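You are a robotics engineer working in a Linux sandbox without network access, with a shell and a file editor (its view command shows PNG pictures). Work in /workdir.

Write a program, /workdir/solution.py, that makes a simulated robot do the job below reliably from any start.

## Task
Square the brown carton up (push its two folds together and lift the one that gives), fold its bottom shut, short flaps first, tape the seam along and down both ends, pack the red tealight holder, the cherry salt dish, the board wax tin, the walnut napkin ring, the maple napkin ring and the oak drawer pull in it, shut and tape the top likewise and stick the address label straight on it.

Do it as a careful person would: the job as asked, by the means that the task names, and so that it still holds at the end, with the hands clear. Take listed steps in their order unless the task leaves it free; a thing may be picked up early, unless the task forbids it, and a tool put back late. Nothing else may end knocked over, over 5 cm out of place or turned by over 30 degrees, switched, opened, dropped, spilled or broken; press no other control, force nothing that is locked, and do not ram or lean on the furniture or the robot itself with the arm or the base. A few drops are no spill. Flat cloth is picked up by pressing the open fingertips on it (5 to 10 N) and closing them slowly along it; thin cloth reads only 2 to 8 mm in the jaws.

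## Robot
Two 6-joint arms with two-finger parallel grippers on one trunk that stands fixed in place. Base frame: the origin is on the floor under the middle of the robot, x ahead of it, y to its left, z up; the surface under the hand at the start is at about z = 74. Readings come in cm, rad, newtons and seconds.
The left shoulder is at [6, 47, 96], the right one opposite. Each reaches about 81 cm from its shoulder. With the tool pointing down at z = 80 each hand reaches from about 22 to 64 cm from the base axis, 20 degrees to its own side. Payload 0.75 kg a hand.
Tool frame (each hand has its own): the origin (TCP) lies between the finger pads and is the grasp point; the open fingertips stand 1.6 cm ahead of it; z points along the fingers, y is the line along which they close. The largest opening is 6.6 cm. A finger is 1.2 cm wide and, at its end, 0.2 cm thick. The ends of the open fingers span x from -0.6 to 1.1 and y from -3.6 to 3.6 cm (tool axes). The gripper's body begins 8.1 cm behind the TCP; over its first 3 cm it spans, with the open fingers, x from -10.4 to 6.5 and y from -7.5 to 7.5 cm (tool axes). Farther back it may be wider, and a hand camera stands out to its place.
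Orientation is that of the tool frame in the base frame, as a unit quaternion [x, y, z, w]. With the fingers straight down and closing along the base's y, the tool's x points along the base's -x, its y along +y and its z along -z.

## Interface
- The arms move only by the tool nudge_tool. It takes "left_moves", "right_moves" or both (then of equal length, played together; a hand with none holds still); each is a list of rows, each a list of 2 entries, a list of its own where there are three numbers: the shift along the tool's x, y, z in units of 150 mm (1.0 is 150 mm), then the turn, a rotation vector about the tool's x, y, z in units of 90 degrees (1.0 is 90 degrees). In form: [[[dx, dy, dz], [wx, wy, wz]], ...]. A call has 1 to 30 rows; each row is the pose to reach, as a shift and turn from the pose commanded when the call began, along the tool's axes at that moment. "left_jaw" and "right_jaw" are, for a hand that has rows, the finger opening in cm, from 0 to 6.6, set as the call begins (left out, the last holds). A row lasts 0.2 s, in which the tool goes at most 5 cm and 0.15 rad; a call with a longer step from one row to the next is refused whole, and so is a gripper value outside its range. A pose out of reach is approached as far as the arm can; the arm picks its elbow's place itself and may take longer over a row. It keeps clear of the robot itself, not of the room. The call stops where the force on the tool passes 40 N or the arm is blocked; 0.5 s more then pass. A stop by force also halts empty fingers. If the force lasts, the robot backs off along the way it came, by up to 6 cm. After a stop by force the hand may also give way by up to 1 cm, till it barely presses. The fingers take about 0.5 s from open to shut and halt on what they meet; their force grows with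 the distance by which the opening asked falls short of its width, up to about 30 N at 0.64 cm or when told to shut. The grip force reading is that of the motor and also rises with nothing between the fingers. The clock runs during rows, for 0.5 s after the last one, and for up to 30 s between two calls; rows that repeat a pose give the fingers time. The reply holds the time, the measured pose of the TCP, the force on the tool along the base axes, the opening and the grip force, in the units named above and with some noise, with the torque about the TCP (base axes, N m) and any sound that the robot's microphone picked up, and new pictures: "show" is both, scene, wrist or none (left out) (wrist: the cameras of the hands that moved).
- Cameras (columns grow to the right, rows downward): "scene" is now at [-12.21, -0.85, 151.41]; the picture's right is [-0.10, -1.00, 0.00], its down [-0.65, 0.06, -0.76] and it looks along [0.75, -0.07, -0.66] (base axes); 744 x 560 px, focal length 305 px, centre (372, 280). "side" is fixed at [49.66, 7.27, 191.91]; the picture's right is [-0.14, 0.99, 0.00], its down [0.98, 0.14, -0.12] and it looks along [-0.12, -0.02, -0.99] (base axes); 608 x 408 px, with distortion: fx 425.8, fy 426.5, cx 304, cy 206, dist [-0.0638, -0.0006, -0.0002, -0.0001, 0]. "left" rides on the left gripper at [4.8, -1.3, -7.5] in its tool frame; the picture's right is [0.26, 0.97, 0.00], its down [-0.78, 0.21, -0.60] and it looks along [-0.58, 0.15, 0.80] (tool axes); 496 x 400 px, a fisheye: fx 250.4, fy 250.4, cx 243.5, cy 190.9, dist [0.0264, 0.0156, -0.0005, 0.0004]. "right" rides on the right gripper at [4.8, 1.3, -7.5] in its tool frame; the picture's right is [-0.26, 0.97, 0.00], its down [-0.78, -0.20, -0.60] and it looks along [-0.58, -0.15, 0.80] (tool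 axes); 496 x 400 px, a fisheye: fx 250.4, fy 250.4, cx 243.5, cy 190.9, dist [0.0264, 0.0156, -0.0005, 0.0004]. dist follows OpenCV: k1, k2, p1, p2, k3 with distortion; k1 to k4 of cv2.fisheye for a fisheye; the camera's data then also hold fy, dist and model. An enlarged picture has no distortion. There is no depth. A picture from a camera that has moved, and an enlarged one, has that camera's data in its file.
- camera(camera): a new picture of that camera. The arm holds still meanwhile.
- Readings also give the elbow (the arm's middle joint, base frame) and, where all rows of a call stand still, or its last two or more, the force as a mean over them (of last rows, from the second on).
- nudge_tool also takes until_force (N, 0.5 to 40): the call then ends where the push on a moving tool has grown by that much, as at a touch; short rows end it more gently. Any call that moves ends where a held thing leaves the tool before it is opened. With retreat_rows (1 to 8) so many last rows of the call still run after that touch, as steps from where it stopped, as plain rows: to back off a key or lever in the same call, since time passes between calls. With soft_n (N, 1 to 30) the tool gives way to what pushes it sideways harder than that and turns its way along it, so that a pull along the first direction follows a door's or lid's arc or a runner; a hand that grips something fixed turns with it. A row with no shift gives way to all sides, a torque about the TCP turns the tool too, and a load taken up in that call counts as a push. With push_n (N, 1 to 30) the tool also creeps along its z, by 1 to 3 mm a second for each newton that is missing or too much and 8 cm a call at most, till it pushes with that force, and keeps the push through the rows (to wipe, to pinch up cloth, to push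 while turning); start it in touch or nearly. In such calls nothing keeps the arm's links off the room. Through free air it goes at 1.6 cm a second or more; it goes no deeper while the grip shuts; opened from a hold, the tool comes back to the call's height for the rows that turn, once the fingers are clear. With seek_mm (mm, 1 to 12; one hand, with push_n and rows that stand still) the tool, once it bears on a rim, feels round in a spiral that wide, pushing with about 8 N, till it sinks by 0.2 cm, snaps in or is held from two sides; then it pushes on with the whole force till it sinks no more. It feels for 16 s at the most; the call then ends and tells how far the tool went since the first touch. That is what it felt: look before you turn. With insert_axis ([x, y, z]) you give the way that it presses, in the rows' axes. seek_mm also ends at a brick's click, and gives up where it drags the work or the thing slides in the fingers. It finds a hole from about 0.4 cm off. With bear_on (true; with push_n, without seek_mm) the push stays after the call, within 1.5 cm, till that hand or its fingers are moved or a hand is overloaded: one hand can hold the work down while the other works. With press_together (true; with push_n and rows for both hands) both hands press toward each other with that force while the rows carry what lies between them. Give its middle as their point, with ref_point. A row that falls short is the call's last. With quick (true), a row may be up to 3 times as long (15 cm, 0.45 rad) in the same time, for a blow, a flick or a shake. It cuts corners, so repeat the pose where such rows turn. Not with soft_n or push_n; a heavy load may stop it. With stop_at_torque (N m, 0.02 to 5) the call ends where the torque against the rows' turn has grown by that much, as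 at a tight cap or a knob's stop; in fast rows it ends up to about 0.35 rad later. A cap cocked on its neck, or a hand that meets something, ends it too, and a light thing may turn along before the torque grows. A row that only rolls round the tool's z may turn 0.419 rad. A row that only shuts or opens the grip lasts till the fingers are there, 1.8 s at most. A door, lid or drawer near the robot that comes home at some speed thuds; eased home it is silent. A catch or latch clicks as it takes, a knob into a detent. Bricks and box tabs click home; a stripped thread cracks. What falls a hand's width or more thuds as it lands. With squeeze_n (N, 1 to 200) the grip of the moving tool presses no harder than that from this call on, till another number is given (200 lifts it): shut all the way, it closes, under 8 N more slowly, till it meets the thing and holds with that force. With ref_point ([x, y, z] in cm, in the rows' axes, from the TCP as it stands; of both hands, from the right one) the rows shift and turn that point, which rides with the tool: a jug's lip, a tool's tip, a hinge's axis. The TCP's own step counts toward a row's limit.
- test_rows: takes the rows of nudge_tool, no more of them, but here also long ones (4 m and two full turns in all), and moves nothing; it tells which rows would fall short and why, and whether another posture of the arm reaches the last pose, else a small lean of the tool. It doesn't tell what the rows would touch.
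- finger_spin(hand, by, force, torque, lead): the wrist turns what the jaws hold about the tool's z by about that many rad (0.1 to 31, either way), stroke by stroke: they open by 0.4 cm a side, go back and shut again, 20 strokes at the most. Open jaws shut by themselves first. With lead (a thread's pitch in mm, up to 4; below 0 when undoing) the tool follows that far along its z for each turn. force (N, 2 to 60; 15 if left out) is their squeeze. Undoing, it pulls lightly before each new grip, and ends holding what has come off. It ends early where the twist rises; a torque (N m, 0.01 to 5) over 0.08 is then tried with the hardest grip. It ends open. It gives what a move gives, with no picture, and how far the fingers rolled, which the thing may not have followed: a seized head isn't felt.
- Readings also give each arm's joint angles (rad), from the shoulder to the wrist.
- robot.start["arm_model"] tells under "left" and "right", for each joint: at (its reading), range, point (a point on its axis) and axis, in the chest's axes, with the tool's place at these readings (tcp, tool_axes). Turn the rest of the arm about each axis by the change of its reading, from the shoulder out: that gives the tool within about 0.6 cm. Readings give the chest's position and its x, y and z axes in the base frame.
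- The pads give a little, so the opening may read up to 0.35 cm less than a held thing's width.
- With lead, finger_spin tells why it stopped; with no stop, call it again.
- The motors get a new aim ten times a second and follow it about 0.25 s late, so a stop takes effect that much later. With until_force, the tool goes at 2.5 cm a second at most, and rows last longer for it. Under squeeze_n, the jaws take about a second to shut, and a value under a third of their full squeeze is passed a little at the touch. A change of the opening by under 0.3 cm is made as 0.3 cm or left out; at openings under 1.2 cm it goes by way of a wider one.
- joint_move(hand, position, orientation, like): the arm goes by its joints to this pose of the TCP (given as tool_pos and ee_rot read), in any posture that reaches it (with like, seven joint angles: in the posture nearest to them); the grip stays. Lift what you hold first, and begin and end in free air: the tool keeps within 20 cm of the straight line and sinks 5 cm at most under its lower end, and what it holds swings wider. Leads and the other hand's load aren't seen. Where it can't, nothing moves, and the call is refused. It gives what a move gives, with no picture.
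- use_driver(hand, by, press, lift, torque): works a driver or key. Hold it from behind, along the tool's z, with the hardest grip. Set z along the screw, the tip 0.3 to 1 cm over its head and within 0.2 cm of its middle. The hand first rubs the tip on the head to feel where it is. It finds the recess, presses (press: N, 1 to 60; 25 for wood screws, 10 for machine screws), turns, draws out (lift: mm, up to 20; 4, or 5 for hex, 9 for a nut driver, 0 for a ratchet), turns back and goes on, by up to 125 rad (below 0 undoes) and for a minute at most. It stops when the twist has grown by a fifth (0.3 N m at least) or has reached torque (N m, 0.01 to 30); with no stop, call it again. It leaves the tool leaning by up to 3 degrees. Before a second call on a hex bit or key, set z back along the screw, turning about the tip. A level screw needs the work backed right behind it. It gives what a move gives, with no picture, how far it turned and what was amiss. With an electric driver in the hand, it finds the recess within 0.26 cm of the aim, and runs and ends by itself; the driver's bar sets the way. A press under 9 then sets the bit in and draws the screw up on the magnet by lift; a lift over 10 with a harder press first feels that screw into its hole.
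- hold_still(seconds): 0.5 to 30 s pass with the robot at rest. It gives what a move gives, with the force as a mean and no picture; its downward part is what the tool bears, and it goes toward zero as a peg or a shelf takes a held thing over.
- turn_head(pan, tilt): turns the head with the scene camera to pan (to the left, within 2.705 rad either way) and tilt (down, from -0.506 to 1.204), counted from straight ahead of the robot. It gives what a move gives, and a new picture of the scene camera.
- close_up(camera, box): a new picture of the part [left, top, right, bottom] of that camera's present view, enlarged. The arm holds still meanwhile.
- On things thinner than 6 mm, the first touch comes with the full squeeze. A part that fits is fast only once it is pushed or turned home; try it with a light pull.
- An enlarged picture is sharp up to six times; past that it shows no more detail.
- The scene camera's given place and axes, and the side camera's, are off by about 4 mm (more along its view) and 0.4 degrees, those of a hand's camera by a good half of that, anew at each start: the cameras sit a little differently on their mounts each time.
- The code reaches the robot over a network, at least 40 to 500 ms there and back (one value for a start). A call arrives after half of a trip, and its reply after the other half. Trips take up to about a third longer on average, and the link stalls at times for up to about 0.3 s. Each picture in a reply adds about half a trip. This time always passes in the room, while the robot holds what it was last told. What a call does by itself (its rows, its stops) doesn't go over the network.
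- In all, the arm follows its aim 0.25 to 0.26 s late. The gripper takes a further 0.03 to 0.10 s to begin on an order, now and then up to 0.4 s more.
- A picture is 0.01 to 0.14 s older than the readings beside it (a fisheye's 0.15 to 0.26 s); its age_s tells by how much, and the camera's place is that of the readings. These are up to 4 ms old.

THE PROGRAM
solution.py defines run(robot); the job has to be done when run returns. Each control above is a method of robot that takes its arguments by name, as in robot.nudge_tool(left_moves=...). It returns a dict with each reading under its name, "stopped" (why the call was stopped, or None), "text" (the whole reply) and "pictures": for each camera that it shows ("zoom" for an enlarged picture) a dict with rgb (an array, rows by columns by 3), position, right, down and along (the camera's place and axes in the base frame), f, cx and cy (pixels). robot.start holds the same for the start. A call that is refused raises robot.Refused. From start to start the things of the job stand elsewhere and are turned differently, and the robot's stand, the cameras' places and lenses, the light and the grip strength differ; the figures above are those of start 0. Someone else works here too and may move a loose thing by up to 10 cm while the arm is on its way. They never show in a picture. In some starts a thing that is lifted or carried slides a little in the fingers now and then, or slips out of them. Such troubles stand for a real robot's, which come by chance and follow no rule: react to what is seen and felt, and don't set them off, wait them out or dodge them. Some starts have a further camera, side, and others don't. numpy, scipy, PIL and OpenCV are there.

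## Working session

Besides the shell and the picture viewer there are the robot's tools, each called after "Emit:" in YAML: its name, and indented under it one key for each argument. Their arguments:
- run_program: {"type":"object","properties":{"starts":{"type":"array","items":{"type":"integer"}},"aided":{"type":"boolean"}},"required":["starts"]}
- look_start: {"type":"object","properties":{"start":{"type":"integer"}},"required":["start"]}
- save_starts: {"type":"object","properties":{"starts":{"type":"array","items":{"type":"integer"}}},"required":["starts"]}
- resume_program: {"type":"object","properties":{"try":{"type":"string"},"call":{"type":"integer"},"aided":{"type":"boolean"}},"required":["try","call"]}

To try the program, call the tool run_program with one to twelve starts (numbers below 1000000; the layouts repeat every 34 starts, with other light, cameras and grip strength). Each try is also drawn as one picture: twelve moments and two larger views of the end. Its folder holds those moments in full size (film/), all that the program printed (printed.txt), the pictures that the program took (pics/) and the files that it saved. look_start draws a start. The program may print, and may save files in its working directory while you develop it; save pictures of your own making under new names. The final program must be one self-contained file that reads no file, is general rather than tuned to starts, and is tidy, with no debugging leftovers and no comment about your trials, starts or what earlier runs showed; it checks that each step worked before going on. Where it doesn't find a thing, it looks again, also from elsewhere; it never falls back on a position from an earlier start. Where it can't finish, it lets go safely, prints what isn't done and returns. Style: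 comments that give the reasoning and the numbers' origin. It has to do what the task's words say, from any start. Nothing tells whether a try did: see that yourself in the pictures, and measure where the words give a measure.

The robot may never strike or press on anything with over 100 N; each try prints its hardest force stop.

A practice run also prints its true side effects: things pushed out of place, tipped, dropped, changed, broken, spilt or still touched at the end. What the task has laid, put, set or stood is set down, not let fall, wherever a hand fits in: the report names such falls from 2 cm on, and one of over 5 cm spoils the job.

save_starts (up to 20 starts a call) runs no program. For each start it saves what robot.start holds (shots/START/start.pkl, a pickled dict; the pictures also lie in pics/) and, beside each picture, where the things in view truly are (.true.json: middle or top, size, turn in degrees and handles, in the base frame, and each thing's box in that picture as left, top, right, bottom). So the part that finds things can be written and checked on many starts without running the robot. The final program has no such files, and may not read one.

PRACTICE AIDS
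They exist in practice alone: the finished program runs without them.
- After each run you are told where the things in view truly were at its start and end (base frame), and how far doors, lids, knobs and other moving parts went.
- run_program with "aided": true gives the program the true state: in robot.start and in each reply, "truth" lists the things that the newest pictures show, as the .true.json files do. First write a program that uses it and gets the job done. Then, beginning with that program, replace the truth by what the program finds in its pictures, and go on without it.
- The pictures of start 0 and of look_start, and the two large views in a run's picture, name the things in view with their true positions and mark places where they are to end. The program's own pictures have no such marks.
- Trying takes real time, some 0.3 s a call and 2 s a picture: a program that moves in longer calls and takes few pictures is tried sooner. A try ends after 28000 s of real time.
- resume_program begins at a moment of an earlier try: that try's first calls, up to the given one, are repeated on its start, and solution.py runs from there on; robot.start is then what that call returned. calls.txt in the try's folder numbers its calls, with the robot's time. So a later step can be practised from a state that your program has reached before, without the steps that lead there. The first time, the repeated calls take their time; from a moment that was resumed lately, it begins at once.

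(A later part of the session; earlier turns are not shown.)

```bash
cd /workdir/dev/p; cat d_bench.py e_square.py
```

```text
# ---------------------------------------------------------------------------------------------
# The bench: what stands where, and how the arms and the camera really sit
# ---------------------------------------------------------------------------------------------

def hand_points(opening):
    """Points on the outside of a gripper, in its tool frame."""
    points = [(x, side * (opening / 2 + y), z) for side in (1, -1)
              for z, xs, y in ((1.6, (-0.2, 0.9), 0.15), (-1.4, (-1.3, 1.5), 1.5),
                               (-3.2, (-2.1, 2.1), 2.4), (-5, (-2.9, 2.9), 2.8)) for x in xs]
    for xs, ys, zs in (((-3, 3), np.linspace(-7.6, 7.6, 7), (-7.5, -10)),       # the fingers' rail
                       ((4.3, 6.3), (-2.3, 0, 2.3), (-7.3, -9.5)),              # the hand camera
                       ((-6, -9, -11.5), (-2.3, 2.3), (-8.3, -12.5)),           # a block opposite it
                       ((-3.5, 0, 3.5), (-3.5, 0, 3.5), (-14, -17, -20))):      # the wrist
        points += itertools.product(xs, ys, zs)
    return np.array(points, float)


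def swept(poses, opening):
    """The same points for a hand in some poses."""
    return np.concatenate([pose[0] + hand_points(opening) @ pose[1].T for pose in poses])


def read_pose(reading, arm):
    return (vec(*reading[arm.name + '_tool_pos']),
            Rotation.from_quat(reading[arm.name + '_ee_rot']).as_matrix())


def park(arm):
    """Where a hand waits, out of the camera's view of the table."""
    return vec(25, 44 * arm.side, 104), DOWN


class Bench:
    """Knows the table's things and keeps the calibration."""

    # Fingertip x, y (toward the hand's own side) and z, the wrist's lean along x and along that y,
    # and the hand's yaw. Chosen so that the camera sees both tips and each joint's error shows.
    SHOWS = [(24, 37, 88, 15, -20, 20), (33, 29, 87, 25, 25, 0), (42, 38, 87, 30, 25, 0),
             (45, 38, 87, -15, 15, 60), (30, 23, 87, -5, 35, 20), (24, 28, 102, -10, 20, 40),
             (25, 23, 102, 15, 5, 60), (29, 9, 96, 25, 25, 20), (45, 4, 88, -5, 0, 0),
             (27, 1, 88, 15, 35, 10), (29, -14, 88, 15, 30, 10), (27, -10, 102, 15, 30, -10)]
    # How large the errors are expected to be, after the robot's description: see Arm.calibrate
    # and View.remount for their order.
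    ARM_ERRORS = np.r_[rad([1, 0.7, 0.7, 3, 3, 3]), 0.8, 0.8, 0.4, rad([0.3, 0.3])]
    ERRORS = np.r_[ARM_ERRORS, ARM_ERRORS, 0.4, 0.4, 0.6, rad([0.4, 0.4, 0.4])]

    def __init__(self, body):
        self.body = body
        self.errors = np.zeros(28)  # in units of ERRORS
        self.shots, self.touches = [], []
        self.whole = None
        self.goods = make_goods()  # those that are still to be packed
        self.board, self.gun, self.label = make_board(), make_gun(), make_label()
        self.carton, self.surveyed = None, False
        self.front = self.back = None  # x of the table's front edge and of the standing card

    # ----- looking -----

    def prepare(self):
        self.anchor()
        self.whole = self.body.call('turn_head', pan=0, tilt=0.8)['pictures']['scene']
        self.calibrate()
        self.survey()

    def close_up(self, camera, size, pixels, spare):
        low, high = pixels.min(axis=0), pixels.max(axis=0)
        part = size * np.clip(np.max((high - low + 2 * spare) / size), 1 / 6, 0.99)
        corner = np.clip((low + high - part) / 2, 0, size - 1 - part)
        box = [int(v) for v in np.r_[corner, corner + part]]
        return self.body.call('close_up', camera=camera, box=box)['pictures']['zoom']

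    def view(self, points, margin=0):
        """A close-up by the scene camera that shows the points with a margin in cm."""
        points = np.reshape(points, (-1, 3))
        mount = (self.errors * self.ERRORS)[22:]
        whole = View(self.whole, mount)
        spare = margin * whole.scale(points.mean(axis=0))
        return View(self.close_up('scene', whole.size, whole.project(points), spare), mount)

    def hand_view(self, arm, points, margin=0):
        """Likewise by a hand's camera, a fisheye: its pixels grow with the angle from its axis."""
        start, (p, R) = self.body.start, self.body.pose(arm)
        whole = View(start['pictures'][arm.name]).carried(read_pose(start, arm), (p, R))
        local = (np.reshape(points, (-1, 3)) - whole.position) @ whole.axes.T
        aside = np.linalg.norm(local[:, :2], axis=1, keepdims=True)
        pixels = whole.centre + whole.f * np.arctan2(aside, local[:, 2:]) * local[:, :2] / aside
        spare = margin * whole.f / np.linalg.norm(local.mean(axis=0))
        picture = self.close_up(arm.name, whole.size, pixels, spare)
        return View(picture).carried(read_pose(self.body.reading, arm), (p, R))

    def edges(self, points, margin=0):
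        return Edges(self.view(points, margin))

    def retire(self, *arms):
        self.body.move(**{arm.name: self.body.arc(arm, park(arm)) for arm in arms or self.body.arms},
                       step=4.8, twist=0.14)

    def anchor(self):
        self.retire()
        for arm in self.body.arms:
            self.body.anchor(arm)

    def let_go(self, arm):
        """What a hand still carries is set down before the fingers open."""
        body = self.body
        if arm.jaw == 0 and body.opening(arm) > 0.15:
            if arm.load:
                with suppress(Halted):
                    body.shift(arm, (TABLE + 2 - arm.aim[0][2]) * Z, step=1, until_force=12)
            body.jaws(arm, min(body.opening(arm) + 2.5, 6.6))
        arm.load, arm.push_at = [], TIP

    def draw_back(self):
        """After a failed step: each hand lets go, backs off along its fingers, rises and is parked."""
        for arm in self.body.arms:
            self.let_go(arm)
            p, R = arm.aim[:2]
            p = p - 3 * R[:, 2]
            if p[2] < 98:
                with suppress(Halted):
                    self.body.go(arm, [(p, R), (vec(*p[:2], 98), R)], step=1.5)
        self.anchor()

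    def regain(self):
        """Makes ready for another attempt at a step."""
        self.draw_back()
        if self.surveyed:
            self.see_carton(reach=4, others=self.carton.variants(), arm=self.body.left)

    def looks(self, points, reach, arm=None):
        """Pictures and how far to search them: near the points, then as far off as someone may
        have moved a thing. With a free hand, then also with that hand aside and by its camera.
        """
        for reach in (reach, 12.0):
            yield self.edges(points, reach), reach
        if arm:
            self.retire(arm)
            yield self.edges(points, 26), 26.0
            middle = np.reshape(points, (-1, 3)).mean(axis=0)
            outward = unit(level(middle - arm.shoulder))
            pose = level(middle) - 16 * outward + 100 * Z, frame_zx(-Z, -outward)
            self.body.go(arm, self.body.arc(arm, pose), step=4.8, twist=0.14, hold=2,
                         **{arm.name + '_jaw': 6.6})
            edges = Edges(self.hand_view(arm, points, 12))
            self.retire(arm)
            yield edges, 12.0

    def spot(self, thing):
        """Finds a thing again. The hand on its side of the table has to be free."""
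        arm = self.body.left if thing.place[1] > 0 else self.body.right
        for edges, reach in self.looks(thing.points(), 3.0, arm):
            place, merit = thing.find(edges, thing.place, (reach, reach))
            log('  spot', thing.name, reach, place.round(1), f'{merit:.2f}')
            if merit > 0.4:
                thing.place = place
                return
        raise Trouble(f"the {thing.name} can't be seen")

    def spot_ware(self, ware):
        """Likewise for a ware, which stands lower if it is no longer on the board."""
        def on_board():
            return self.board.distance(placed(NONE, *ware.place)) <= 0

        self.spot(ware)
        if on_board() != (ware.foot > 0):
            self.spot(self.board)
            ware.foot = BOARD * on_board()
            self.spot(ware)

    def see_carton(self, shape=(), reach=2.0, others=(), arm=None, least=0.36):
        """Finds the carton again, or one of some other guesses, and fits the named state entries."""
        for edges, reach in self.looks(self.carton.panels(), reach, arm):
            turns = range(-8, 9, 4) if reach < 12 else range(-45, 46, 5)
            found = [guess.located(edges, (reach, reach), turns) for guess in (self.carton, *others)]
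            if shape:
                found = [guess.refined(edges, [0, 1, 2, *shape], [0.4, 0.4, 1] + [4] * len(shape))
                         for guess in found]
            carton = max(found, key=lambda guess: guess.fit)
            log_seen(carton)
            if carton.fit > least:
                self.carton = carton
                return edges
        raise Trouble("the carton isn't where or how it should be")

    def survey(self):
        """Finds everything on the table; the hands are out of the way."""
        edges = self.edges([(21, 0, TABLE), (78, 0, TABLE), (45, -66, TABLE), (45, 60, TABLE)])
        self.front, self.back = self.table_front(edges), self.card_front(edges.view)
        for thing, near, reach in ((self.board, (50, 30), (22, 28)), (self.gun, (48, -25), (20, 25)),
                                   (self.label, (52, -45), (22, 22))):
            thing.place = thing.find(edges, vec(*near), reach)[0]
            self.spot(thing)
        edges = self.edges(self.board.at(self.board.spots), 6)
        for ware in self.goods:
            ware.place, merit = ware.find(edges, self.board.place[:2], (16, 16))
            if merit < 0.5:
                self.spot_ware(ware)
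        edges = self.edges(block((22, -36, TABLE), (66, 36, TABLE)))
        self.carton = Carton([44, 0, 0] + FLAT).located(edges, (16, 22), range(-180, 180, 3))
        self.see_carton(arm=self.body.left)
        self.surveyed = True

    @staticmethod
    def table_front(edges):
        """The farthest long edge across the view; the deck hides the table nearer than x = 22."""
        shifts = np.arange(22, 34, 0.25)[:, None] * X
        scores = np.max([edges.sweep(line(vec(-lean, -40, TABLE), vec(lean, 40, TABLE)), shifts, 1)
                         for lean in np.arange(-2, 2.1, 0.25)], axis=0)
        return np.max(shifts[scores > 0.7, 0], initial=22.0)

    @staticmethod
    def card_front(view):
        """The nearest wide patch of white behind the carton: the foot of the instruction card."""
        xs, ys = np.arange(50, 76.0), np.arange(-30, 21.0)
        tints = sample(view.tints(), view.project(np.stack(np.meshgrid(xs, ys, TABLE), -1)[:, :, 0]))
        white = (np.linalg.norm(tints[..., :2] - (-0.17, 0.26), axis=-1) < 0.12) & (tints[..., 2] > -0.15)
        return np.min(xs[ndimage.binary_opening(white, np.ones((9, 2))).any(axis=0)], initial=76.0)

    def room(self, points, without=()):
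        """The least distance from points (last but one axis) to what is not to be touched."""
        things = [self.board, self.gun, self.label] + self.goods
        gaps = [thing.distance(points) for thing in things if thing not in without]
        gaps.append(np.maximum(points[..., 0] - DECK_FRONT, points[..., 2] - DECK_TOP) - 1)
        card = self.back + 0.4 * (points[..., 2] - TABLE)  # it leans back, behind the carton
        gaps.append(card - points[..., 0] + 99 * (np.abs(points[..., 1] + 4) > 29))
        gaps.append(points[..., 1] - self.label.place[1] + 15)  # a wall may stand right of the feeder
        return np.min(gaps, axis=(0, -1))

    # ----- calibrating -----

    def calibrate(self):
        """Shows the camera each open hand in twelve poses and fits the errors to what it saw."""
        body, self.shots = self.body, []
        for arm in body.arms:
            for x, y, z, ahead, aside, yaw in self.SHOWS:
                R = frame_zy(leaning((X, ahead), (arm.side * Y, aside)), heading(90 + arm.side * yaw))
                pose = tip_at(vec(x, arm.side * y, z), R)
                body.go(arm, body.arc(arm, pose), step=4.8, twist=0.14, hold=1,
                        **{arm.name + '_jaw': 6.6})
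                view = self.view(pose[0], 8)
                self.shots.append(FingerShot(view, arm, *body.joints(arm)))
            self.retire(arm)
        for shot in self.shots:
            shot.search(2.8)  # the tips lie up to 2.5 cm from where they are read
        for noise in (15, 5):
            self.adjust(noise)
        for reach, noise in ((12, 3), (6, 1.5), (3, 1)):
            for shot in self.shots:
                shot.snap(reach)
            self.adjust(noise)
        for arm in body.arms:
            misses = np.concatenate([shot.misses() for shot in self.shots if shot.arm is arm])
            if np.sum(np.abs(misses) < 1) < 200:  # of some 800 outline points
                raise Trouble(f'the {arm.name} fingers could not be made out')
        for shot in self.shots:
            shot.forget_picture()

    def adjust(self, noise=1.0):
        """Least squares over the finger outlines, the touches of the table and the priors."""
        def apply(errors):
            errors = errors * self.ERRORS
            self.body.left.calibrate(errors[:11])
            self.body.right.calibrate(errors[11:22])
            for shot in self.shots:
                shot.view.remount(errors[22:])

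        def residuals(errors):
            apply(errors)
            misses = np.concatenate([shot.misses() for shot in self.shots]) / noise
            # Stray marks count little, and about nine neighbouring marks make one measurement.
            misses = np.sign(misses) * np.sqrt(2 * np.log1p(misses ** 2 / 2)) / 3
            heights = [lowest(*arm.true_pose(q)) + fine[2] - TABLE for arm, q, fine in self.touches]
            return np.r_[misses, np.divide(heights, 0.06), errors]

        self.errors = least_squares(residuals, self.errors, max_nfev=25, ftol=1e-4).x
        apply(self.errors)
        for arm in self.body.arms:
            arm.aim = arm.true_pose(arm.q) + arm.aim[2:]


def lowest(p, R):
    """Height of the shut fingertips' lowest corner."""
    return (p + block((-0.16, -0.14, 1.6), (0.84, 0.14, 1.6)) @ R.T)[:, 2].min()


# ---------------------------------------------------------------------------------------------
# What all steps of the job share
# ---------------------------------------------------------------------------------------------

def poke(arm, point, force=NONE):
    """Fingertips at a point, as upright as the arm's reach of 60 cm to the wrist allows."""
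    outward = level(point - arm.shoulder)
    lean = deg(np.arcsin(np.clip((np.linalg.norm(outward) - 55) / 21.6, 0.1, 0.6)))
    return tip_at(point, frame_zx(leaning((-unit(outward), lean)), -outward), force)


def raised(pose, by):
    return pose[0] + by * Z, pose[1]


class Step:
    def __init__(self, bench):
        self.bench, self.body = bench, bench.body
        self.left, self.right = self.body.arms

    @property
    def carton(self):
        return self.bench.carton

    def hands(self, poses, **options):
        """Moves both hands through a list of (left pose, right pose)."""
        self.body.move(*map(list, zip(*poses)), **options)

    def reach(self, poses, **options):
        """Takes both hands to poses through free air; the wrists keep their bends."""
        self.body.move(*(self.body.arc(arm, pose, arm.q[4]) for arm, pose in zip(self.body.arms, poses)),
                       step=4.8, twist=0.14, **options)

    def fly(self, arm, pose, bend=1, **options):
        """Takes one hand to a pose through free air."""
        self.body.go(arm, self.body.arc(arm, pose, bend), step=4.8, twist=0.14, **options)

    def rise(self, by, *arms):
        self.body.move(**{arm.name: raised(arm.aim, by) for arm in arms or self.body.arms}, step=2)


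# ---------------------------------------------------------------------------------------------
# Squaring the carton up
# ---------------------------------------------------------------------------------------------

CORNER = vec(0.84, 0, 1.6)  # the corner of the shut fingertips on their steeper side


def chisel(point, way, tilt, force=NONE):
    """Shut fingers that lean back from a push along a way, their leading corner at a point."""
    R = frame_zx(leaning((-way, tilt)), way)
    return point - R @ CORNER, R, force


class Squaring(Step):
    # The flat carton opens only if it is pushed close to its creases. The left one is 0.3 cm over
    # the table, and so is the corner of a 1 cm wide fingertip that stands on it at this tilt.
    TILT = 17

    def fold_poses(self, carton, gaps, height, force=NONE):
        """Both hands out from the flat carton's folds, their corners at a height."""
        return [chisel(level(fold) + (TABLE + height) * Z - gap * way, way, self.TILT, force)
                for fold, way, gap in zip(carton.creases()[::2], (carton.e, -carton.e), gaps)]

    def squeezing_place(self):
        """How to move the flat carton, by as little as will do, so that both hands fit beside it."""
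        bench, here = self.bench, self.carton.state[:3]
        outline = rectangle(-19, 19, -13.2, 13.2, 0.5).mean(axis=1)[::2]
        poses = self.fold_poses(Carton([0, 0, 0] + FLAT), (0.5, 2), 0.3)
        hands = swept(poses, 0) - TABLE * Z
        hands = hands[hands[:, 2] < 10]
        tips = np.array([(-20, 0, 0), (21.5, 0, 0)])
        yaws = [here[2]] + list(range(-114, -65, 6))
        spots = np.array(list(itertools.product(here[0] + np.arange(-15, 9), here[1] + np.arange(-12, 13), [0])))
        options = []
        for yaw in yaws:
            def at(points):
                return placed(points, 0, 0, yaw) + spots[:, None]

            room = np.min([bench.room(at(hands)), bench.room(at(outline)) + 1,
                           at(tips)[..., 0].min(axis=1) - bench.front - 1, spots[:, 0] - 31], axis=0)
            effort = np.hypot(*(spots[:, :2] - here[:2]).T) + 0.25 * abs(wrap(yaw - here[2]))
            merit = np.minimum(room, 2.2) - 0.04 * effort + 2.0 * (effort < 0.01) * (room > 0.9)
            options += [(m, r, x, y, yaw) for m, r, (x, y, _) in zip(merit, room, spots)]
        options.sort(reverse=True)
        tight = min(bench.room(placed(outline, *here)), 0.3) - 0.5
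        for _, room, *place in options[:1500]:
            change = np.r_[place[:2] - here[:2], wrap(place[2] - here[2])]
            poses = self.fold_poses(Carton(place + FLAT), (0.5, 2), 0.3)
            if (abs(wrap(place[2] + 90)) < 35 and
                    all(arm.ease(pose) > 10 for arm, pose in zip(self.body.arms, poses)) and
                    all(bench.room(placed(outline, *(here + change * i / 8))) > tight for i in range(1, 8))):
                log('place', here, change, f'room {room:.1f}')
                return change
        raise Trouble('there is no room for the hands beside the carton')

    def drag(self, change):
        """Slides and turns the flat carton under both hands, which grip card better than wood does."""
        carton = self.carton
        spots = [level(carton.centre + along * carton.e) + (TABLE + top) * Z
                 for along, top in ((-14.5, 0.8), (11, 1.15))]
        if spots[0][1] < spots[1][1] - 10:
            spots.reverse()

        def pressing(share, lift, force=0, rubbing=0):
            poses = []
            for arm, spot in zip(self.body.arms, spots):
                lever = turn(Z, change[2] * share) @ (spot - carton.centre)
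                way = level(change) + rad(change[2]) * left_of(lever)
                poses.append(poke(arm, carton.centre + lever + share * level(change) + lift * Z,
                                  force * Z - rubbing * way / max(np.linalg.norm(way), 2)))
            return poses

        self.reach(pressing(0, 10), left_jaw=0, right_jaw=0)
        self.hands([pressing(0, 1), pressing(0, 0, 7)], step=1.5, hold=1)
        self.hands([pressing(share, 0, 7, 4) for share in np.linspace(0, 1, 9)] + [pressing(1, 0, 7)],
                   step=1, hold=1)
        self.hands([pressing(1, 1), pressing(1, 10)], step=2)
        self.bench.retire()
        self.bench.carton = carton.changed([0, 1, 2], carton.state[:3] + change)

    def make_room(self):
        for _ in range(5):
            change = self.squeezing_place()
            if np.abs(change).max() < 0.01:
                return
            self.drag(change)
            self.bench.see_carton()

    def feel_table(self):
        """Sets both tips down beside the folds; the touch ties the calibration to the table."""
        body, gaps = self.body, (0.6, 1.8)
        self.reach(self.fold_poses(self.carton, gaps, 10), left_jaw=0, right_jaw=0)
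        self.hands([self.fold_poses(self.carton, gaps, height) for height in (3, 1.2)], step=1.5)
        heights = None
        for force in (2, 5, 8, 11):
            self.hands([self.fold_poses(self.carton, gaps, 0.2, force * Z)], step=0.4)
            before, heights = heights, np.array([lowest(*body.pose(arm)) - TABLE for arm in body.arms])
            if before is not None and np.all(before - heights < 0.06):
                break
        log('touch', force, heights)
        if np.abs(heights).max() > 0.5:  # the calibration is better than that
            return False
        self.bench.touches += [(arm, *body.joints(arm)) for arm in body.arms]
        self.bench.adjust()
        return True

    def corners(self):
        return [p + R @ CORNER for p, R in map(self.body.pose, self.body.arms)]

    def squeeze(self, height):
        """Pushes the folds together and lifts the right one. Tells whether the carton gave.

        The left tip stays on the table as a stop. The right one comes in clear of it, since a tip
        that is pushed over the table digs in, and meets its fold at the given height.
        """
        body, u = self.body, self.carton.e
        stop = self.corners()[0]
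        fold = level(stop) + TABLE * Z + (LENGTH + WIDTH) * u

        def right(gap, height, force=NONE):
            return chisel(fold + gap * u + height * Z, -u, self.TILT, force)

        aim = height
        for _ in range(3):
            body.go(self.right, [right(2.4, aim + 1.5), right(2, aim + 0.4)], step=0.8)
            aim -= self.corners()[1][2] - TABLE - height - 0.4
            body.go(self.right, right(0.9, aim), step=0.4)
            miss = self.corners()[1][2] - TABLE - height
            if abs(miss) < 0.12:
                break
            aim -= miss
        body.go(self.right, right(0, aim, 1.5 * u), step=0.4)
        log_fold(self, f'met {aim:.2f}')

        def pushing(force, angle):
            gap, lift = WIDTH * (np.cos(rad(angle)) - 1), WIDTH * np.sin(rad(angle - 2))
            diagonal = (LENGTH + WIDTH + gap) * u + lift * Z
            push = force * unit(diagonal)
            poses = chisel(stop, u, self.TILT, 7 * Z - push), right(gap, aim + lift, push - (angle == 2) * Z)
            return poses, np.linalg.norm(diagonal)

        for force, angle in ((18, 2), (18, 7), (18, 14), (16, 22), (14, 33)):
            poses, span = pushing(force, angle)
            self.hands([poses], step=0.5, hold=1)
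            log_fold(self, f'F{force} {angle}')
            left, right_corner = self.corners()
            spare = np.linalg.norm(right_corner - left) - span
            if spare < -0.9:  # a tip has slipped off
                return False
        if spare > 0.9:  # it has been lifted as a whole
            self.hands([pushing(force, angle)[0] for force, angle in ((8, 20), (6, 4), (0, 2))], step=0.8)
        return spare <= 0.9

    def open_up(self, goal):
        """Takes the right fold round the crease next to it, past square to the card's stop.

        The creases spring back by 45 degrees, so 135 leaves 90. Meanwhile both hands slide the
        carton to a goal (x, y, yaw). The left hand has to lean away from the rising wall, and it
        climbs the wall to keep its body over the goods.
        """
        left, right = self.corners()
        yaw = azimuth(right - left)
        end = vec(*goal[:2], 0) - LENGTH / 2 * heading(goal[2])

        def at(angle):
            share = np.interp(angle, [33, 65], [0, 1])
            u = heading(yaw + share * wrap(goal[2] - yaw))
            A = level(left + share * (end - left)) + (TABLE + CARD) * Z
            wall = u * np.cos(rad(angle)) + Z * np.sin(rad(angle))
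            C = A + LENGTH * u + WIDTH * wall
            diagonal = np.interp(angle, [33, 50, 90, 105], [12, 8, 5, 0]) * unit(C - A)
            down = np.interp(angle, [60, 85, 100, 135], [0, 12, 12, 8]) * Z
            climb_by = np.interp(angle, [50, 78], [0, 4])
            hold = A + climb_by * wall + np.interp(angle, [33, 40, 55], [0, 0.25, 0.3]) * (Z - u * (angle > 50))
            return (chisel(hold, u, np.interp(angle, [50, 78], [self.TILT, 30]), -(diagonal @ u) * u),
                    chisel(C, -u, self.TILT, diagonal + down))

        for angles in ((37, 41, 45, 50), (55, 60, 65, 70), (74, 78, 82, 86)):
            self.hands([at(angle) for angle in angles], step=1)
            log_fold(self, f'arc {angles[-1]}')
        p, R, _ = self.left.aim
        u = heading(goal[2])
        self.body.go(self.left, [(p - 2 * u + 2 * Z, R), (p - 10 * u + 14 * Z, R)], step=2)
        self.bench.retire(self.left)
        self.body.go(self.right, [at(angle)[1] for angle in range(90, 141, 5)], step=1)
        log_fold(self, 'arc 140')
        self.body.wait(12)
        self.body.go(self.right, [(p + 1.5 * Z, R) for p, R, _ in (at(a)[1] for a in range(135, 85, -10))], step=1)
        self.body.shift(self.right, 4 * u + 6 * Z, step=1.5)
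        self.bench.retire(self.right)
        self.bench.carton = Carton([*goal, 90] + [0] * 8)

    def run(self):
        if self.carton.corner > 80:  # an earlier attempt has done it after all
            return
        for height in (0.78, 0.65, 0.9, 0.7, 0.85):  # the right fold spans 0.55 to 1.15
            self.make_room()
            if self.feel_table() and self.squeeze(height):
                break
            self.rise(10)
            self.bench.retire()
            self.bench.see_carton()
        else:
            raise Trouble("the carton didn't open")
        self.open_up((38, min(self.carton.centre[1] + 4, 7), -90))
        self.bench.see_carton(shape=[3], reach=4, arm=self.left)
        if self.carton.corner < 75:
            raise Trouble('the carton has sprung back')
```

```bash
cd /workdir/dev/p; cat b_sight.py c_things.py
```

```text
# ---------------------------------------------------------------------------------------------
# Pictures
# ---------------------------------------------------------------------------------------------

class View:
    """A picture without distortion, and the camera that took it."""

    def __init__(self, picture, mount=np.zeros(6)):
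        self.rgb = np.asarray(picture['rgb'], np.float32)
        self.size = vec(*self.rgb.shape[1::-1])
        self.f, self.centre = picture['f'], vec(picture['cx'], picture['cy'])
        self.given = vec(*picture['position']), np.array(
            [picture['right'], picture['down'], picture['along']], float)
        self.tinted = None
        self.remount(mount)

    def remount(self, mount):
        """Corrects the camera by a shift and a rotation vector in its own axes."""
        position, axes = self.given
        self.position, self.axes = position + mount[:3] @ axes, spin(mount[3:]).T @ axes

    def carried(self, read, true):
        """Moves the camera along with a hand, from that hand's read pose to its true one."""
        R = true[1] @ read[1].T
        self.position, self.axes = true[0] + R @ (self.position - read[0]), self.axes @ R.T
        return self

    def project(self, points):
        local = (np.asarray(points, float) - self.position) @ self.axes.T
        return self.centre + self.f * local[..., :2] / local[..., 2:]

    def rays(self, pixels):
        flat = (np.asarray(pixels, float) - self.centre) / self.f
        return flat @ self.axes[:2] + self.axes[2]

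    def onto(self, pixels, z):
        """Where these pixels lie if they show something at that height."""
        rays = self.rays(pixels)
        return self.position + rays * (z - self.position[2]) / rays[..., 2:]

    def scale(self, point):
        """Pixels to the cm at a point."""
        return self.f / ((point - self.position) @ self.axes[2])

    def tints(self):
        """Each pixel's tint (see Thing). Most of a picture of the work top is wood or card."""
        if self.tinted is None:
            tone = np.log(blurred(self.rgb, 1.0) + 10)
            tone = np.dstack([tone[..., 0] - tone[..., 1], tone[..., 2] - tone[..., 1], tone[..., 1]])
            wooden = (tone[..., 0] > 0.03) & (tone[..., 0] < 0.3) & (tone[..., 1] < -0.12)
            self.tinted = tone - np.median(tone[wooden] if wooden.any() else tone[0], axis=0)
        return self.tinted

    def shows(self, pixels, margin=2):
        return np.all((pixels >= margin) & (pixels <= self.size - 1 - margin), axis=-1)


def sample(image, pixels):
    """The image's values at any array of (column, row)."""
    pixels = np.asarray(pixels, np.float32)
    flat = pixels.reshape(-1, 2)
    padded = np.resize(flat, (len(flat) // 512 + 1, 512, 2))  # remap wants a modest 2-D map
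    values = cv2.remap(image, padded, None, cv2.INTER_LINEAR, borderMode=cv2.BORDER_REPLICATE)
    return values.reshape(-1, *image.shape[2:])[:len(flat)].reshape(
        pixels.shape[:-1] + image.shape[2:])


def blurred(image, sigma):
    return cv2.GaussianBlur(image, (0, 0), sigma)


def peaks(strength, steps):
    """For each row: the step of its highest value, refined by a parabola, and that value."""
    rows = np.arange(len(strength))
    best = np.argmax(strength[:, 1:-1], axis=1) + 1
    a, b, c = (strength[rows, best + i] for i in (-1, 0, 1))
    share = np.clip((a - c) / np.minimum(2 * (a - 2 * b + c), -1e-9), -0.5, 0.5)
    return steps[best] + share * (steps[1] - steps[0]), np.where((b >= a) & (b >= c), b, 0)


# ---------------------------------------------------------------------------------------------
# Calibration: the open fingertips, seen by the scene camera, tie the arms and the camera together
# ---------------------------------------------------------------------------------------------

# The last 3 cm of the open finger on the tool's +y side, as measured in enlarged pictures: four
# corners at the tip, then four farther back. The other finger is its mirror image.
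FINGER = np.array([[x, y, z] for z, xs, ys in ((1.6, (-0.16, 0.84), (3.3, 3.44)),
                                               (-1.4, (-1.26, 1.45), (3.61, 4.78)))
                   for x in xs for y in ys])


def finger_outline(view, pose, corners):
    """Points on a finger's outline as weights of its corners, and the outward normals there."""
    pixels = view.project(pose[0] + corners @ pose[1].T)
    hull = cv2.convexHull(pixels.astype(np.float32), returnPoints=False).ravel()
    weights, normals = [], []
    for a, b in zip(hull, np.roll(hull, -1)):
        along = pixels[b] - pixels[a]
        length = np.linalg.norm(along)
        if min(a, b) < 4 and length > 1:  # between two rear corners the finger goes on
            count = int(length / 6) + 1
            for share in (np.arange(count) + 0.5) / count:
                weights.append(np.eye(8)[a] * (1 - share) + np.eye(8)[b] * share)
                normals.append(vec(along[1], -along[0]) / length)
    return np.array(weights), np.array(normals)


class FingerShot:
    """One picture of an open hand, with the joint angles at which it was taken."""

    def __init__(self, view, arm, q, fine):
        self.view, self.arm, self.q, self.fine = view, arm, q, fine
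        # The fingers are nearly black. In the logarithm their edges look alike in any light.
        self.bright = blurred(view.rgb.max(axis=2), 0.8)
        self.tone = np.log(self.bright + 15)
        self.marks = None  # outline points in the tool frame, their normals, where they were seen

    def pose(self):
        p, R = self.arm.true_pose(self.q)
        return p + self.fine, R

    def outlines(self):
        p, R = self.pose()
        for corners in (FINGER, FINGER * vec(1, -1, 1)):
            weights, normals = finger_outline(self.view, (p, R), corners)
            points = weights @ corners
            yield points, normals, self.view.project(p + points @ R.T)

    def search(self, reach):
        """Slides each finger's outline over the picture, up to reach cm, to its best fit."""
        tone = blurred(self.tone, 2.5)
        slope = np.dstack(np.gradient(tone)[::-1])
        span = np.arange(-1, 1, 2 / 70) * reach * self.view.scale(self.pose()[0])
        shifts = np.stack(np.meshgrid(span, span), -1).reshape(-1, 1, 2)
        marks = []
        for points, normals, pixels in self.outlines():
            rise = np.einsum('sij,ij->si', sample(slope, pixels + shifts), normals)
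            fit = np.clip(rise / 0.07, -1, 1).mean(axis=1)
            if fit.max() > 0.55:
                marks.append((points, normals, pixels + shifts[np.argmax(fit)]))
        self.marks = [np.concatenate(column) for column in zip(*marks)]

    def snap(self, reach):
        """Looks for the step from dark to light within reach pixels of each outline point."""
        points, normals, pixels = (np.concatenate(column) for column in zip(*self.outlines()))
        steps = np.arange(-reach - 1, reach + 1.1, 0.5)
        across = pixels[:, None] + steps[:, None] * normals[:, None]
        offset, _ = peaks(np.gradient(sample(self.bright, across), axis=1), steps)
        seen = pixels + offset[:, None] * normals
        inside, outside = (sample(self.tone, seen + k * normals) for k in (-2.5, 2.5))
        good = (outside - inside > 0.35) & (np.abs(offset) < reach) & self.view.shows(seen, 4)
        self.marks = [points[good], normals[good], seen[good]]

    def forget_picture(self):
        self.view.rgb = self.bright = self.tone = None

    def misses(self):
        """How far each mark lies off the outline, in pixels."""
        if not self.marks:
            return np.zeros(0)
        points, normals, seen = self.marks
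        p, R = self.pose()
        return np.sum((self.view.project(p + points @ R.T) - seen) * normals, axis=1)


# ---------------------------------------------------------------------------------------------
# Finding things by their edges
# ---------------------------------------------------------------------------------------------

class Edges:
    """How well strokes in space agree with the edges in a picture.

    A stroke is a pair of points close together on an edge of a thing. Each pixel holds its edge's
    direction as (cos, sin) of twice the angle, so the lighter side doesn't matter. Its length
    levels off toward 1 above the contrast of wood grain, so one strong edge outweighs nothing.
    """

    GRAIN = 0.002  # squared step of the log colour from pixel to pixel that counts half

    def __init__(self, view):
        self.view = view
        down, right = np.gradient(blurred(np.log(view.rgb + 10), 1.0), axis=(0, 1))
        field = np.dstack([(right ** 2 - down ** 2).sum(axis=2), 2 * (right * down).sum(axis=2)])
        field /= np.linalg.norm(field, axis=2, keepdims=True) + self.GRAIN
        field[[0, -1]] = field[:, [0, -1]] = 0
        self.fields = {0: field}

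    def agreement(self, strokes, blur=0):
        """From -1 to 1 for each stroke; blur, in pixels, lets near misses count."""
        if blur not in self.fields:
            self.fields[blur] = blurred(self.fields[0], blur)
        ends = self.view.project(strokes)
        u, v = np.moveaxis(ends[..., 1, :] - ends[..., 0, :], -1, 0)
        found = sample(self.fields[blur], ends.mean(axis=-2))
        return (found[..., 0] * (v * v - u * u) - found[..., 1] * 2 * u * v) / (u * u + v * v + 1e-9)

    def sweep(self, strokes, shifts, blur):
        """The mean agreement of the strokes at each of many level shifts."""
        middles, ends = strokes.mean(axis=1), self.view.project(strokes)
        u, v = (ends[:, 1] - ends[:, 0]).T
        wanted = np.column_stack([v * v - u * u, -2 * u * v]) / (u * u + v * v + 1e-9)[:, None]
        self.agreement(strokes, blur)
        found = sample(self.fields[blur], self.view.project(middles + shifts[:, None]))
        return np.einsum('sij,ij->s', found, wanted) / len(strokes)


def level_grid(reach_x, reach_y, step):
    xs, ys = (np.arange(-int(r / step), int(r / step) + 1) * step for r in (reach_x, reach_y))
    return np.array([(x, y, 0) for x in xs for y in ys])


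def climb(merit, start, steps, rounds=4):
    """Pattern search: tries each value a step up and down, and halves the steps when none helps."""
    best, steps = np.array(start, float), np.array(steps, float)
    top = merit(best)
    for _ in range(rounds):
        for _ in range(12):
            before = top
            for change in np.diag(steps)[steps > 0]:
                for trial in (best + change, best - change):
                    value = merit(trial)
                    if value > top:
                        best, top = trial, value
                        break
            if top == before:
                break
        steps /= 2
    return best, top


def line(a, b, spacing=1.5):
    """Strokes along a straight edge."""
    a, b = np.asarray(a, float), np.asarray(b, float)
    count = max(1, round(np.linalg.norm(b - a) / spacing))
    shares = (np.arange(count)[:, None] + vec(0.4, 0.6)) / count
    return a + shares[..., None] * (b - a)


def circle(centre, radius, first=0, last=360, count=20):
    """Strokes along a level circle, or the part of it between two headings."""
    angles = rad(first + (last - first) * (np.arange(count)[:, None] + vec(0.4, 0.6)) / count)
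    return centre + radius * np.stack([np.cos(angles), np.sin(angles), 0 * angles], -1)


def placed(points, x, y, yaw):
    """Points of a thing's own frame, with that frame set on the table."""
    return points @ about_z(rad(yaw)).T + vec(x, y, TABLE)


# ---------------------------------------------------------------------------------------------
# The carton
# ---------------------------------------------------------------------------------------------

# The carton's make: inner length and width, the walls' height, the flaps' reach, the card's
# thickness. The short flaps' creases lie one card lower, so that they fold in under the long ones.
LENGTH, WIDTH, HEIGHT, FLAP, CARD = 22.0, 16.0, 10.1, 8.1, 0.35
LONG, SHORT = [0, 2], [1, 3]  # walls and their flaps, counted round the tube


class Carton:
    """The carton's place and shape.

    Its state is x, y, yaw, the angle between a long and a short wall, and how far each flap is
    folded in: four at the tube's upper or far end, then four at its lower or near end. It either
    lies on a long wall, or stands with its tube's middle at a height over the table.
    """

    def __init__(self, state, height=None):
        self.state, self.height = np.array(state, float), height
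        self.fit = 0.0
        x, y, self.yaw, self.corner = self.state[:4]
        self.flaps = self.state[4:8]
        self.e = heading(self.yaw)  # along the long walls
        self.n = left_of(self.e)
        if height is None:
            self.centre = vec(x, y, TABLE + CARD + WIDTH / 2 * np.sin(rad(self.corner)))
            self.axes = np.array([self.e, Z, self.n])
        else:
            self.centre = vec(x, y, TABLE + height)
            self.axes = np.array([self.e, self.n, Z])
        self.top = self.centre + (HEIGHT + CARD) / 2 * Z  # of a standing carton's shut flaps

    def changed(self, entries, values):
        state = self.state.copy()
        state[entries] = values
        return Carton(state, self.height)

    def variants(self):
        """What the carton may look like after a step that broke off."""
        if self.height is None:
            return [self.changed(3, corner) for corner in (2, 25, 50, 70, 90)]
        return [self.changed([4, 5, 6, 7], flaps * 2)
                for flaps in ([-45, 0], [0, 0], [-30, 88], [0, 88], [52, 88], [90, 90])]

    def creases(self):
        """The tube's four inner corners, halfway along it."""
        long, short = LENGTH / 2 * X, WIDTH / 2 * heading(self.corner)
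        corners = np.array([-long - short, long - short, long + short, short - long])
        return self.centre + corners @ self.axes

    def panels(self):
        """Corners of the four walls and the eight flaps, in the middle of the card."""
        first = self.creases()
        along = np.roll(first, -1, axis=0) - first
        way = along / np.linalg.norm(along, axis=1, keepdims=True)
        tube = self.axes[2]
        out = np.cross(way, tube) * np.linalg.det(self.axes)
        first = first + out * CARD / 2
        half = HEIGHT / 2 - CARD * vec(0, 1, 0, 1)[:, None]
        quads = [np.stack([first - half * tube, first + along - half * tube,
                           first + along + half * tube, first + half * tube], 1)]
        for end, angles in ((1, self.state[4:8]), (-1, self.state[8:])):
            angles = rad(angles)[:, None]
            reach = FLAP * (end * tube * np.cos(angles) - out * np.sin(angles))
            a = first + end * half * tube + 0.3 * way  # flaps are cut 0.3 narrower on each side
            b = a + along - 0.6 * way
            quads.append(np.stack([a, b, b + reach, a + reach], 1))
        return np.concatenate(quads)

    def distance(self, points):
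        """From each of the points to the nearest card."""
        quads = self.panels()
        offsets = points[..., None, :] - quads[:, 0]
        for side in (quads[:, 1] - quads[:, 0], quads[:, 3] - quads[:, 0]):
            share = np.sum(offsets * side, axis=-1) / np.sum(side * side, axis=-1)
            offsets = offsets - np.clip(share, 0, 1)[..., None] * side
        return np.linalg.norm(offsets, axis=-1).min(axis=-1) - CARD / 2

    def tracing(self, camera):
        """The edges that a camera sees: each stroke's weights of the corners, and its panel."""
        quads = self.panels()
        weights = []
        for index, quad in enumerate(quads):
            if index < 4:
                sides = [1] if index % 2 or self.corner > 15 else []
            else:
                sides = [1, 2, 3] + [0] * int(abs(self.state[index]) > 15)
            for side in sides:
                a, b = 4 * index + side, 4 * index + (side + 1) % 4
                length = np.linalg.norm(quad[side] - quad[(side + 1) % 4])
                weights.append(line(np.eye(48)[a], np.eye(48)[b], 1.5 * np.sqrt(2) / length))
        weights = np.concatenate(weights)
        points = weights.mean(axis=1) @ quads.reshape(-1, 3)
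        rays = camera - points
        rays /= np.linalg.norm(rays, axis=1, keepdims=True)
        seen = points[:, 0] + rays[:, 0] * (DECK_TOP - points[:, 2]) / rays[:, 2] > DECK_FRONT
        for quad in quads:
            basis = np.linalg.inv([quad[1] - quad[0], quad[3] - quad[0],
                                   unit(np.cross(quad[1] - quad[0], quad[3] - quad[0]))])
            local, slope = (points - quad[0]) @ basis, rays @ basis
            distance = -local[:, 2] / (slope[:, 2] + 1e-12)
            hit = local[:, :2] + slope[:, :2] * distance[:, None]
            seen &= ~((distance > 0.25) & np.all((hit > 0) & (hit < 1), axis=1))
        weights = weights[seen]
        return weights, np.argmax(weights[:, 0], axis=1) // 4

    def strokes(self, weights):
        return weights @ self.panels().reshape(-1, 3)

    def flap_fit(self, edges, flap, angle):
        """How well an upper flap would fit the picture at an angle; a few strokes prove little."""
        carton = self.changed(4 + flap, angle)
        weights, panels = carton.tracing(edges.view.position)
        strokes = carton.strokes(weights[panels == 4 + flap])
        return edges.agreement(strokes, 1).sum() / (len(strokes) + 6) if len(strokes) else 0.0

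    def refined(self, edges, entries, steps):
        """The same carton with some entries of its state fitted to a picture."""
        carton = self
        for blur, share in ((3, 1), (1, 0.3)):
            weights = carton.tracing(edges.view.position)[0]

            def merit(values):
                return edges.agreement(self.changed(entries, values).strokes(weights), blur).mean()

            values, _ = climb(merit, carton.state[entries], np.multiply(steps, share), 3)
            carton = self.changed(entries, values)
        carton.fit = edges.agreement(carton.strokes(weights)).mean()
        return carton

    def located(self, edges, reach, turns):
        """The same carton, looked for within reach (x, y) of its place and at these turns."""
        shifts = level_grid(*reach, 1.0)
        blur = round(0.45 * edges.view.scale(self.centre))
        leads = []
        for by in turns:
            turned = self.changed(2, self.yaw + by)
            strokes = turned.strokes(turned.tracing(edges.view.position)[0])
            scores = edges.sweep(strokes[::2], shifts, blur)
            x, y = self.state[:2] + shifts[np.argmax(scores), :2]
            leads.append((scores.max(), x, y, turned.yaw))
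        found = [self.changed([0, 1, 2], lead[1:]).refined(edges, [0, 1, 2], [0.5, 0.5, 1.5])
                 for lead in sorted(leads)[-4:]]
        return max(found, key=lambda carton: carton.fit)


FLAT = [2] + [0] * 8  # the shape of the carton as it comes


# ---------------------------------------------------------------------------------------------
# The other things
# ---------------------------------------------------------------------------------------------

def block(low, high):
    return np.array(list(itertools.product(*zip(low, high))), float)


def lathed(*profile):
    """Points on a turned shape given as (radius, height) pairs."""
    return np.concatenate([circle(z * Z, r, count=24).mean(axis=1) for r, z in profile])


def rectangle(x0, x1, y0, y1, z):
    corners = [(x0, y0, z), (x1, y0, z), (x1, y1, z), (x0, y1, z)]
    return np.concatenate([line(a, b, 1.0) for a, b in zip(corners, corners[1:] + corners[:1])])


def silhouette(view, points):
    """Strokes round the outline of a convex thing."""
    hull = cv2.convexHull(view.project(points).astype(np.float32), returnPoints=False).ravel()
    return np.concatenate([line(points[a], points[b], 0.8) for a, b in zip(hull, np.roll(hull, -1))])


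class Thing:
    """A rigid thing on the table, known by its outline, some marks on it and its tint.

    All points are in the thing's own frame, with z from its foot. A tint is the log of the
    colour less that of the table's wood, as (red - green, blue - green, green).
    """

    def __init__(self, name, solid, marks, spots, tint, bulk, period=0, foot=0.0):
        self.name, self.solid, self.marks = name, solid, marks
        self.spots, self.tint = np.array(spots, float), vec(*tint)
        self.bulk = bulk      # rounded boxes that contain it: x from, to, y from, to, rounding, top
        self.period = period  # the turn after which it looks the same; 0 if it is round
        self.foot = foot      # height of what it stands on, over the table
        self.place = None     # x, y, yaw where it was last seen

    def at(self, points, place=None):
        place = self.place if place is None else place
        return placed(np.asarray(points, float), *place) + self.foot * Z

    def own(self, points, place):
        return (points - self.at(NONE, place)) @ about_z(rad(place[2]))

    def points(self, place=None):
        marks = self.marks.reshape(-1, 3)
        return self.at(marks if self.solid is None else np.concatenate([self.solid, marks]), place)

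    def distance(self, points):
        """From each of the points to the thing; below 0 inside it."""
        own = self.own(points, self.place)
        gaps = []
        for x0, x1, y0, y1, rounding, top in self.bulk:
            beyond = np.maximum((x0, y0) - own[..., :2], own[..., :2] - (x1, y1))
            aside = np.linalg.norm(np.maximum(beyond, 0), axis=-1) + np.minimum(beyond.max(axis=-1), 0)
            aside, above = aside - rounding, own[..., 2] - top
            gaps.append(np.where((aside > 0) & (above > 0), np.hypot(aside, above),
                                 np.maximum(aside, above)))
        return np.min(gaps, axis=0)

    def strokes(self, view, place):
        marks = self.at(self.marks, place)
        if self.solid is None:
            return marks
        return np.concatenate([silhouette(view, self.at(self.solid, place)), marks])

    def likeness(self, view, points):
        """How well the tint fits, from 0 to 1. Light and shade count less than hue."""
        off = (sample(view.tints(), view.project(points)) - self.tint) / vec(0.11, 0.11, 0.45)
        return np.exp(-0.5 * np.sum(off ** 2, axis=-1)).mean(axis=-1)

    def find(self, edges, near, reach):
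        """Its best place within reach (x, y) of a point, and its merit there, from 0 to 1."""
        view, shifts = edges.view, level_grid(*reach, 0.7)
        blur = round(0.3 * view.scale(vec(*near[:2], TABLE)))
        leads = []
        for yaw in np.arange(0, self.period, 5) if self.period else [0]:
            place = (*near[:2], yaw)
            likeness = self.likeness(view, self.at(self.spots, place) + shifts[:, None])
            likely = np.argsort(likeness)[-300:]
            scores = edges.sweep(self.strokes(view, place), shifts[likely], blur) * likeness[likely]
            leads += [(scores[i], *(near[:2] + shifts[likely[i], :2]), yaw)
                      for i in np.argsort(scores)[-3:]]
        found = [self.traced(edges, lead[1:]) for lead in sorted(leads)[-3:]]
        return max(((place, fit * np.sqrt(self.likeness(view, self.at(self.spots, place))))
                    for place, fit in found), key=lambda pair: pair[1])

    def traced(self, edges, place, stages=((3, 0.4), (1, 0.1))):
        """The nearby place that suits the edges best, by stages of (blur, step), and its fit."""
        for blur, step in stages:
            own = self.own(self.strokes(edges.view, place), place)
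            place, _ = climb(lambda at: edges.agreement(self.at(own, at), blur).mean(), place,
                             [step, step, 5 * step * bool(self.period)], 3)
        return place, edges.agreement(self.at(own, place)).mean()


BOARD = 1.2  # the goods wait on a board this thick


def ring_of_spots(radius, z):
    return circle(z * Z, radius, count=10).mean(axis=1)


def good(name, profile, mark, spot, tint):
    """A round ware, from its profile and the radii of a circle and of its tint on its top."""
    radius, top = max(r for r, _ in profile), profile[-1][1]
    marks = circle(top * Z, mark) if mark else np.zeros((0, 2, 3))
    return Thing(name, lathed(*profile), marks, ring_of_spots(spot, top), tint,
                 [(0, 0, 0, 0, radius, top)], foot=BOARD)


# Sizes and tints are those of the wares, the gun and the label as the scene camera shows them.
def make_goods():
    """In the task's order."""
    barrel = [(2.1, 0), (2.44, 1), (2.44, 2), (2.1, 3)]
    return [
        Thing('red tealight holder', block((-2.6, -2.6, 0), (2.6, 2.6, 3.4)), circle(3.4 * Z, 2),
              ring_of_spots(2.3, 3.4), (0.4, 0.19, -0.58), [(-2.6, 2.6, -2.6, 2.6, 0, 3.4)], 90, BOARD),
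        good('cherry salt dish', [(2.1, 0), (2.77, 0.75), (2.77, 3)], 2.33, 2.55, (0.19, -0.02, -0.16)),
        good('board wax tin', [(2.6, 0), (2.7, 2.3)], 2.3, 1.8, (-0.4, 0.1, -0.3)),
        good('walnut napkin ring', barrel, 1.68, 1.85, (-0.01, 0.17, -0.48)),
        good('maple napkin ring', barrel, 1.68, 1.85, (-0.11, 0.15, 0.24)),
        good('oak drawer pull', [(2.08, 2.9), (1.3, 3.5)], None, 1.0, (0, 0, -0.09))]


def make_board():
    spots = [(x, y, BOARD) for x in (-8.2, 0, 8.2) for y in (-12.2, -4.4, 4.4, 12.2)]
    return Thing('board of goods', None, rectangle(-9, 9, -13, 13, BOARD), spots,
                 (-0.28, 0.2, -0.35), [(-9, 9, -13, 13, 0, BOARD)], 180)


# The tape gun's frame is that in which it lies on its side plate: the origin is under the roll's
# hub, and x points from the handle to the roller.
ROLLER = vec(10.6, -6, 2.9)
HEAD = [lathed((5.4, 0.5), (5.4, 5.3)), lathed((1.22, 0.3), (1.22, 5.4)) + level(ROLLER),
        np.array([(-7.4, 1.4, 0), (-7.4, -4.3, 0), (10.1, -6.8, 0), (10.7, -5.9, 0), (3, 1.4, 0)])]
HANDLE = block((-18.85, -3.6, 1.7), (-6.2, -1.6, 4.5))
RED, ORANGE = (0.79, 0.2, -0.8), (0.24, -0.39, -0.42)  # of the handle and of the tape


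def make_gun():
    marks = np.concatenate([circle(5.3 * Z, 3.75), circle(5.3 * Z, 5.4),
                            circle(ROLLER + 2.5 * Z, 1.22, count=10)])
    spots = list(ring_of_spots(2.5, 5.3)) + [(x, -2.6, 4.5) for x in range(-17, -7, 2)]
    bulk = [(0, 0, 0, 0, 5.4, 5.8), (5, 10, -6, -2, 2, 5.8), (-18, -5, -2.6, -2.6, 1.2, 4.7),
            (-7, -4, -2, 2, 0, 0.5)]
    return Thing('tape gun', HANDLE, marks, spots, RED, bulk, 360)


class FallenGun(Thing):
    """The gun at rest with its axes turned, known by the outlines of its parts."""

    def __init__(self, axes):
        self.axes = axes
        self.lift = -(np.concatenate(HEAD + [HANDLE]) @ axes[2]).min() * Z
        self.parts = [self.lying(part) for part in HEAD + [HANDLE]]
        spots = [*ring_of_spots(5, 2.9), ROLLER - Z, ROLLER + Z] + [(x, -2.6, 3.1) for x in range(-18, -7, 2)]
        super().__init__('tape gun', np.concatenate(self.parts), np.zeros((0, 2, 3)), self.lying(spots),
                         [ORANGE] * 12 + [RED] * 6, [], 360)

    def lying(self, points):
        return np.asarray(points, float) @ self.axes.T + self.lift

    def strokes(self, view, place):
        return np.concatenate([silhouette(view, self.at(part, place)) for part in self.parts])


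def make_label():
    """The label in its feeder: origin under the label's middle, its free end toward -x."""
    marks = np.concatenate([rectangle(-5, 5, -3.5, 3.5, 7.5), rectangle(-2.6, 9.15, -5.9, 5.9, 7.3)[12:36]])
    spots = [(x, y, 7.5) for x in (-4.5, -1, 1.5, 4.5) for y in (-3.1, 3.1)]
    return Thing('address label', None, marks, spots, (-0.17, 0.26, 0.56),
                 [(-5, 9.3, -6, 6, 0, 7.6)], 360)
```

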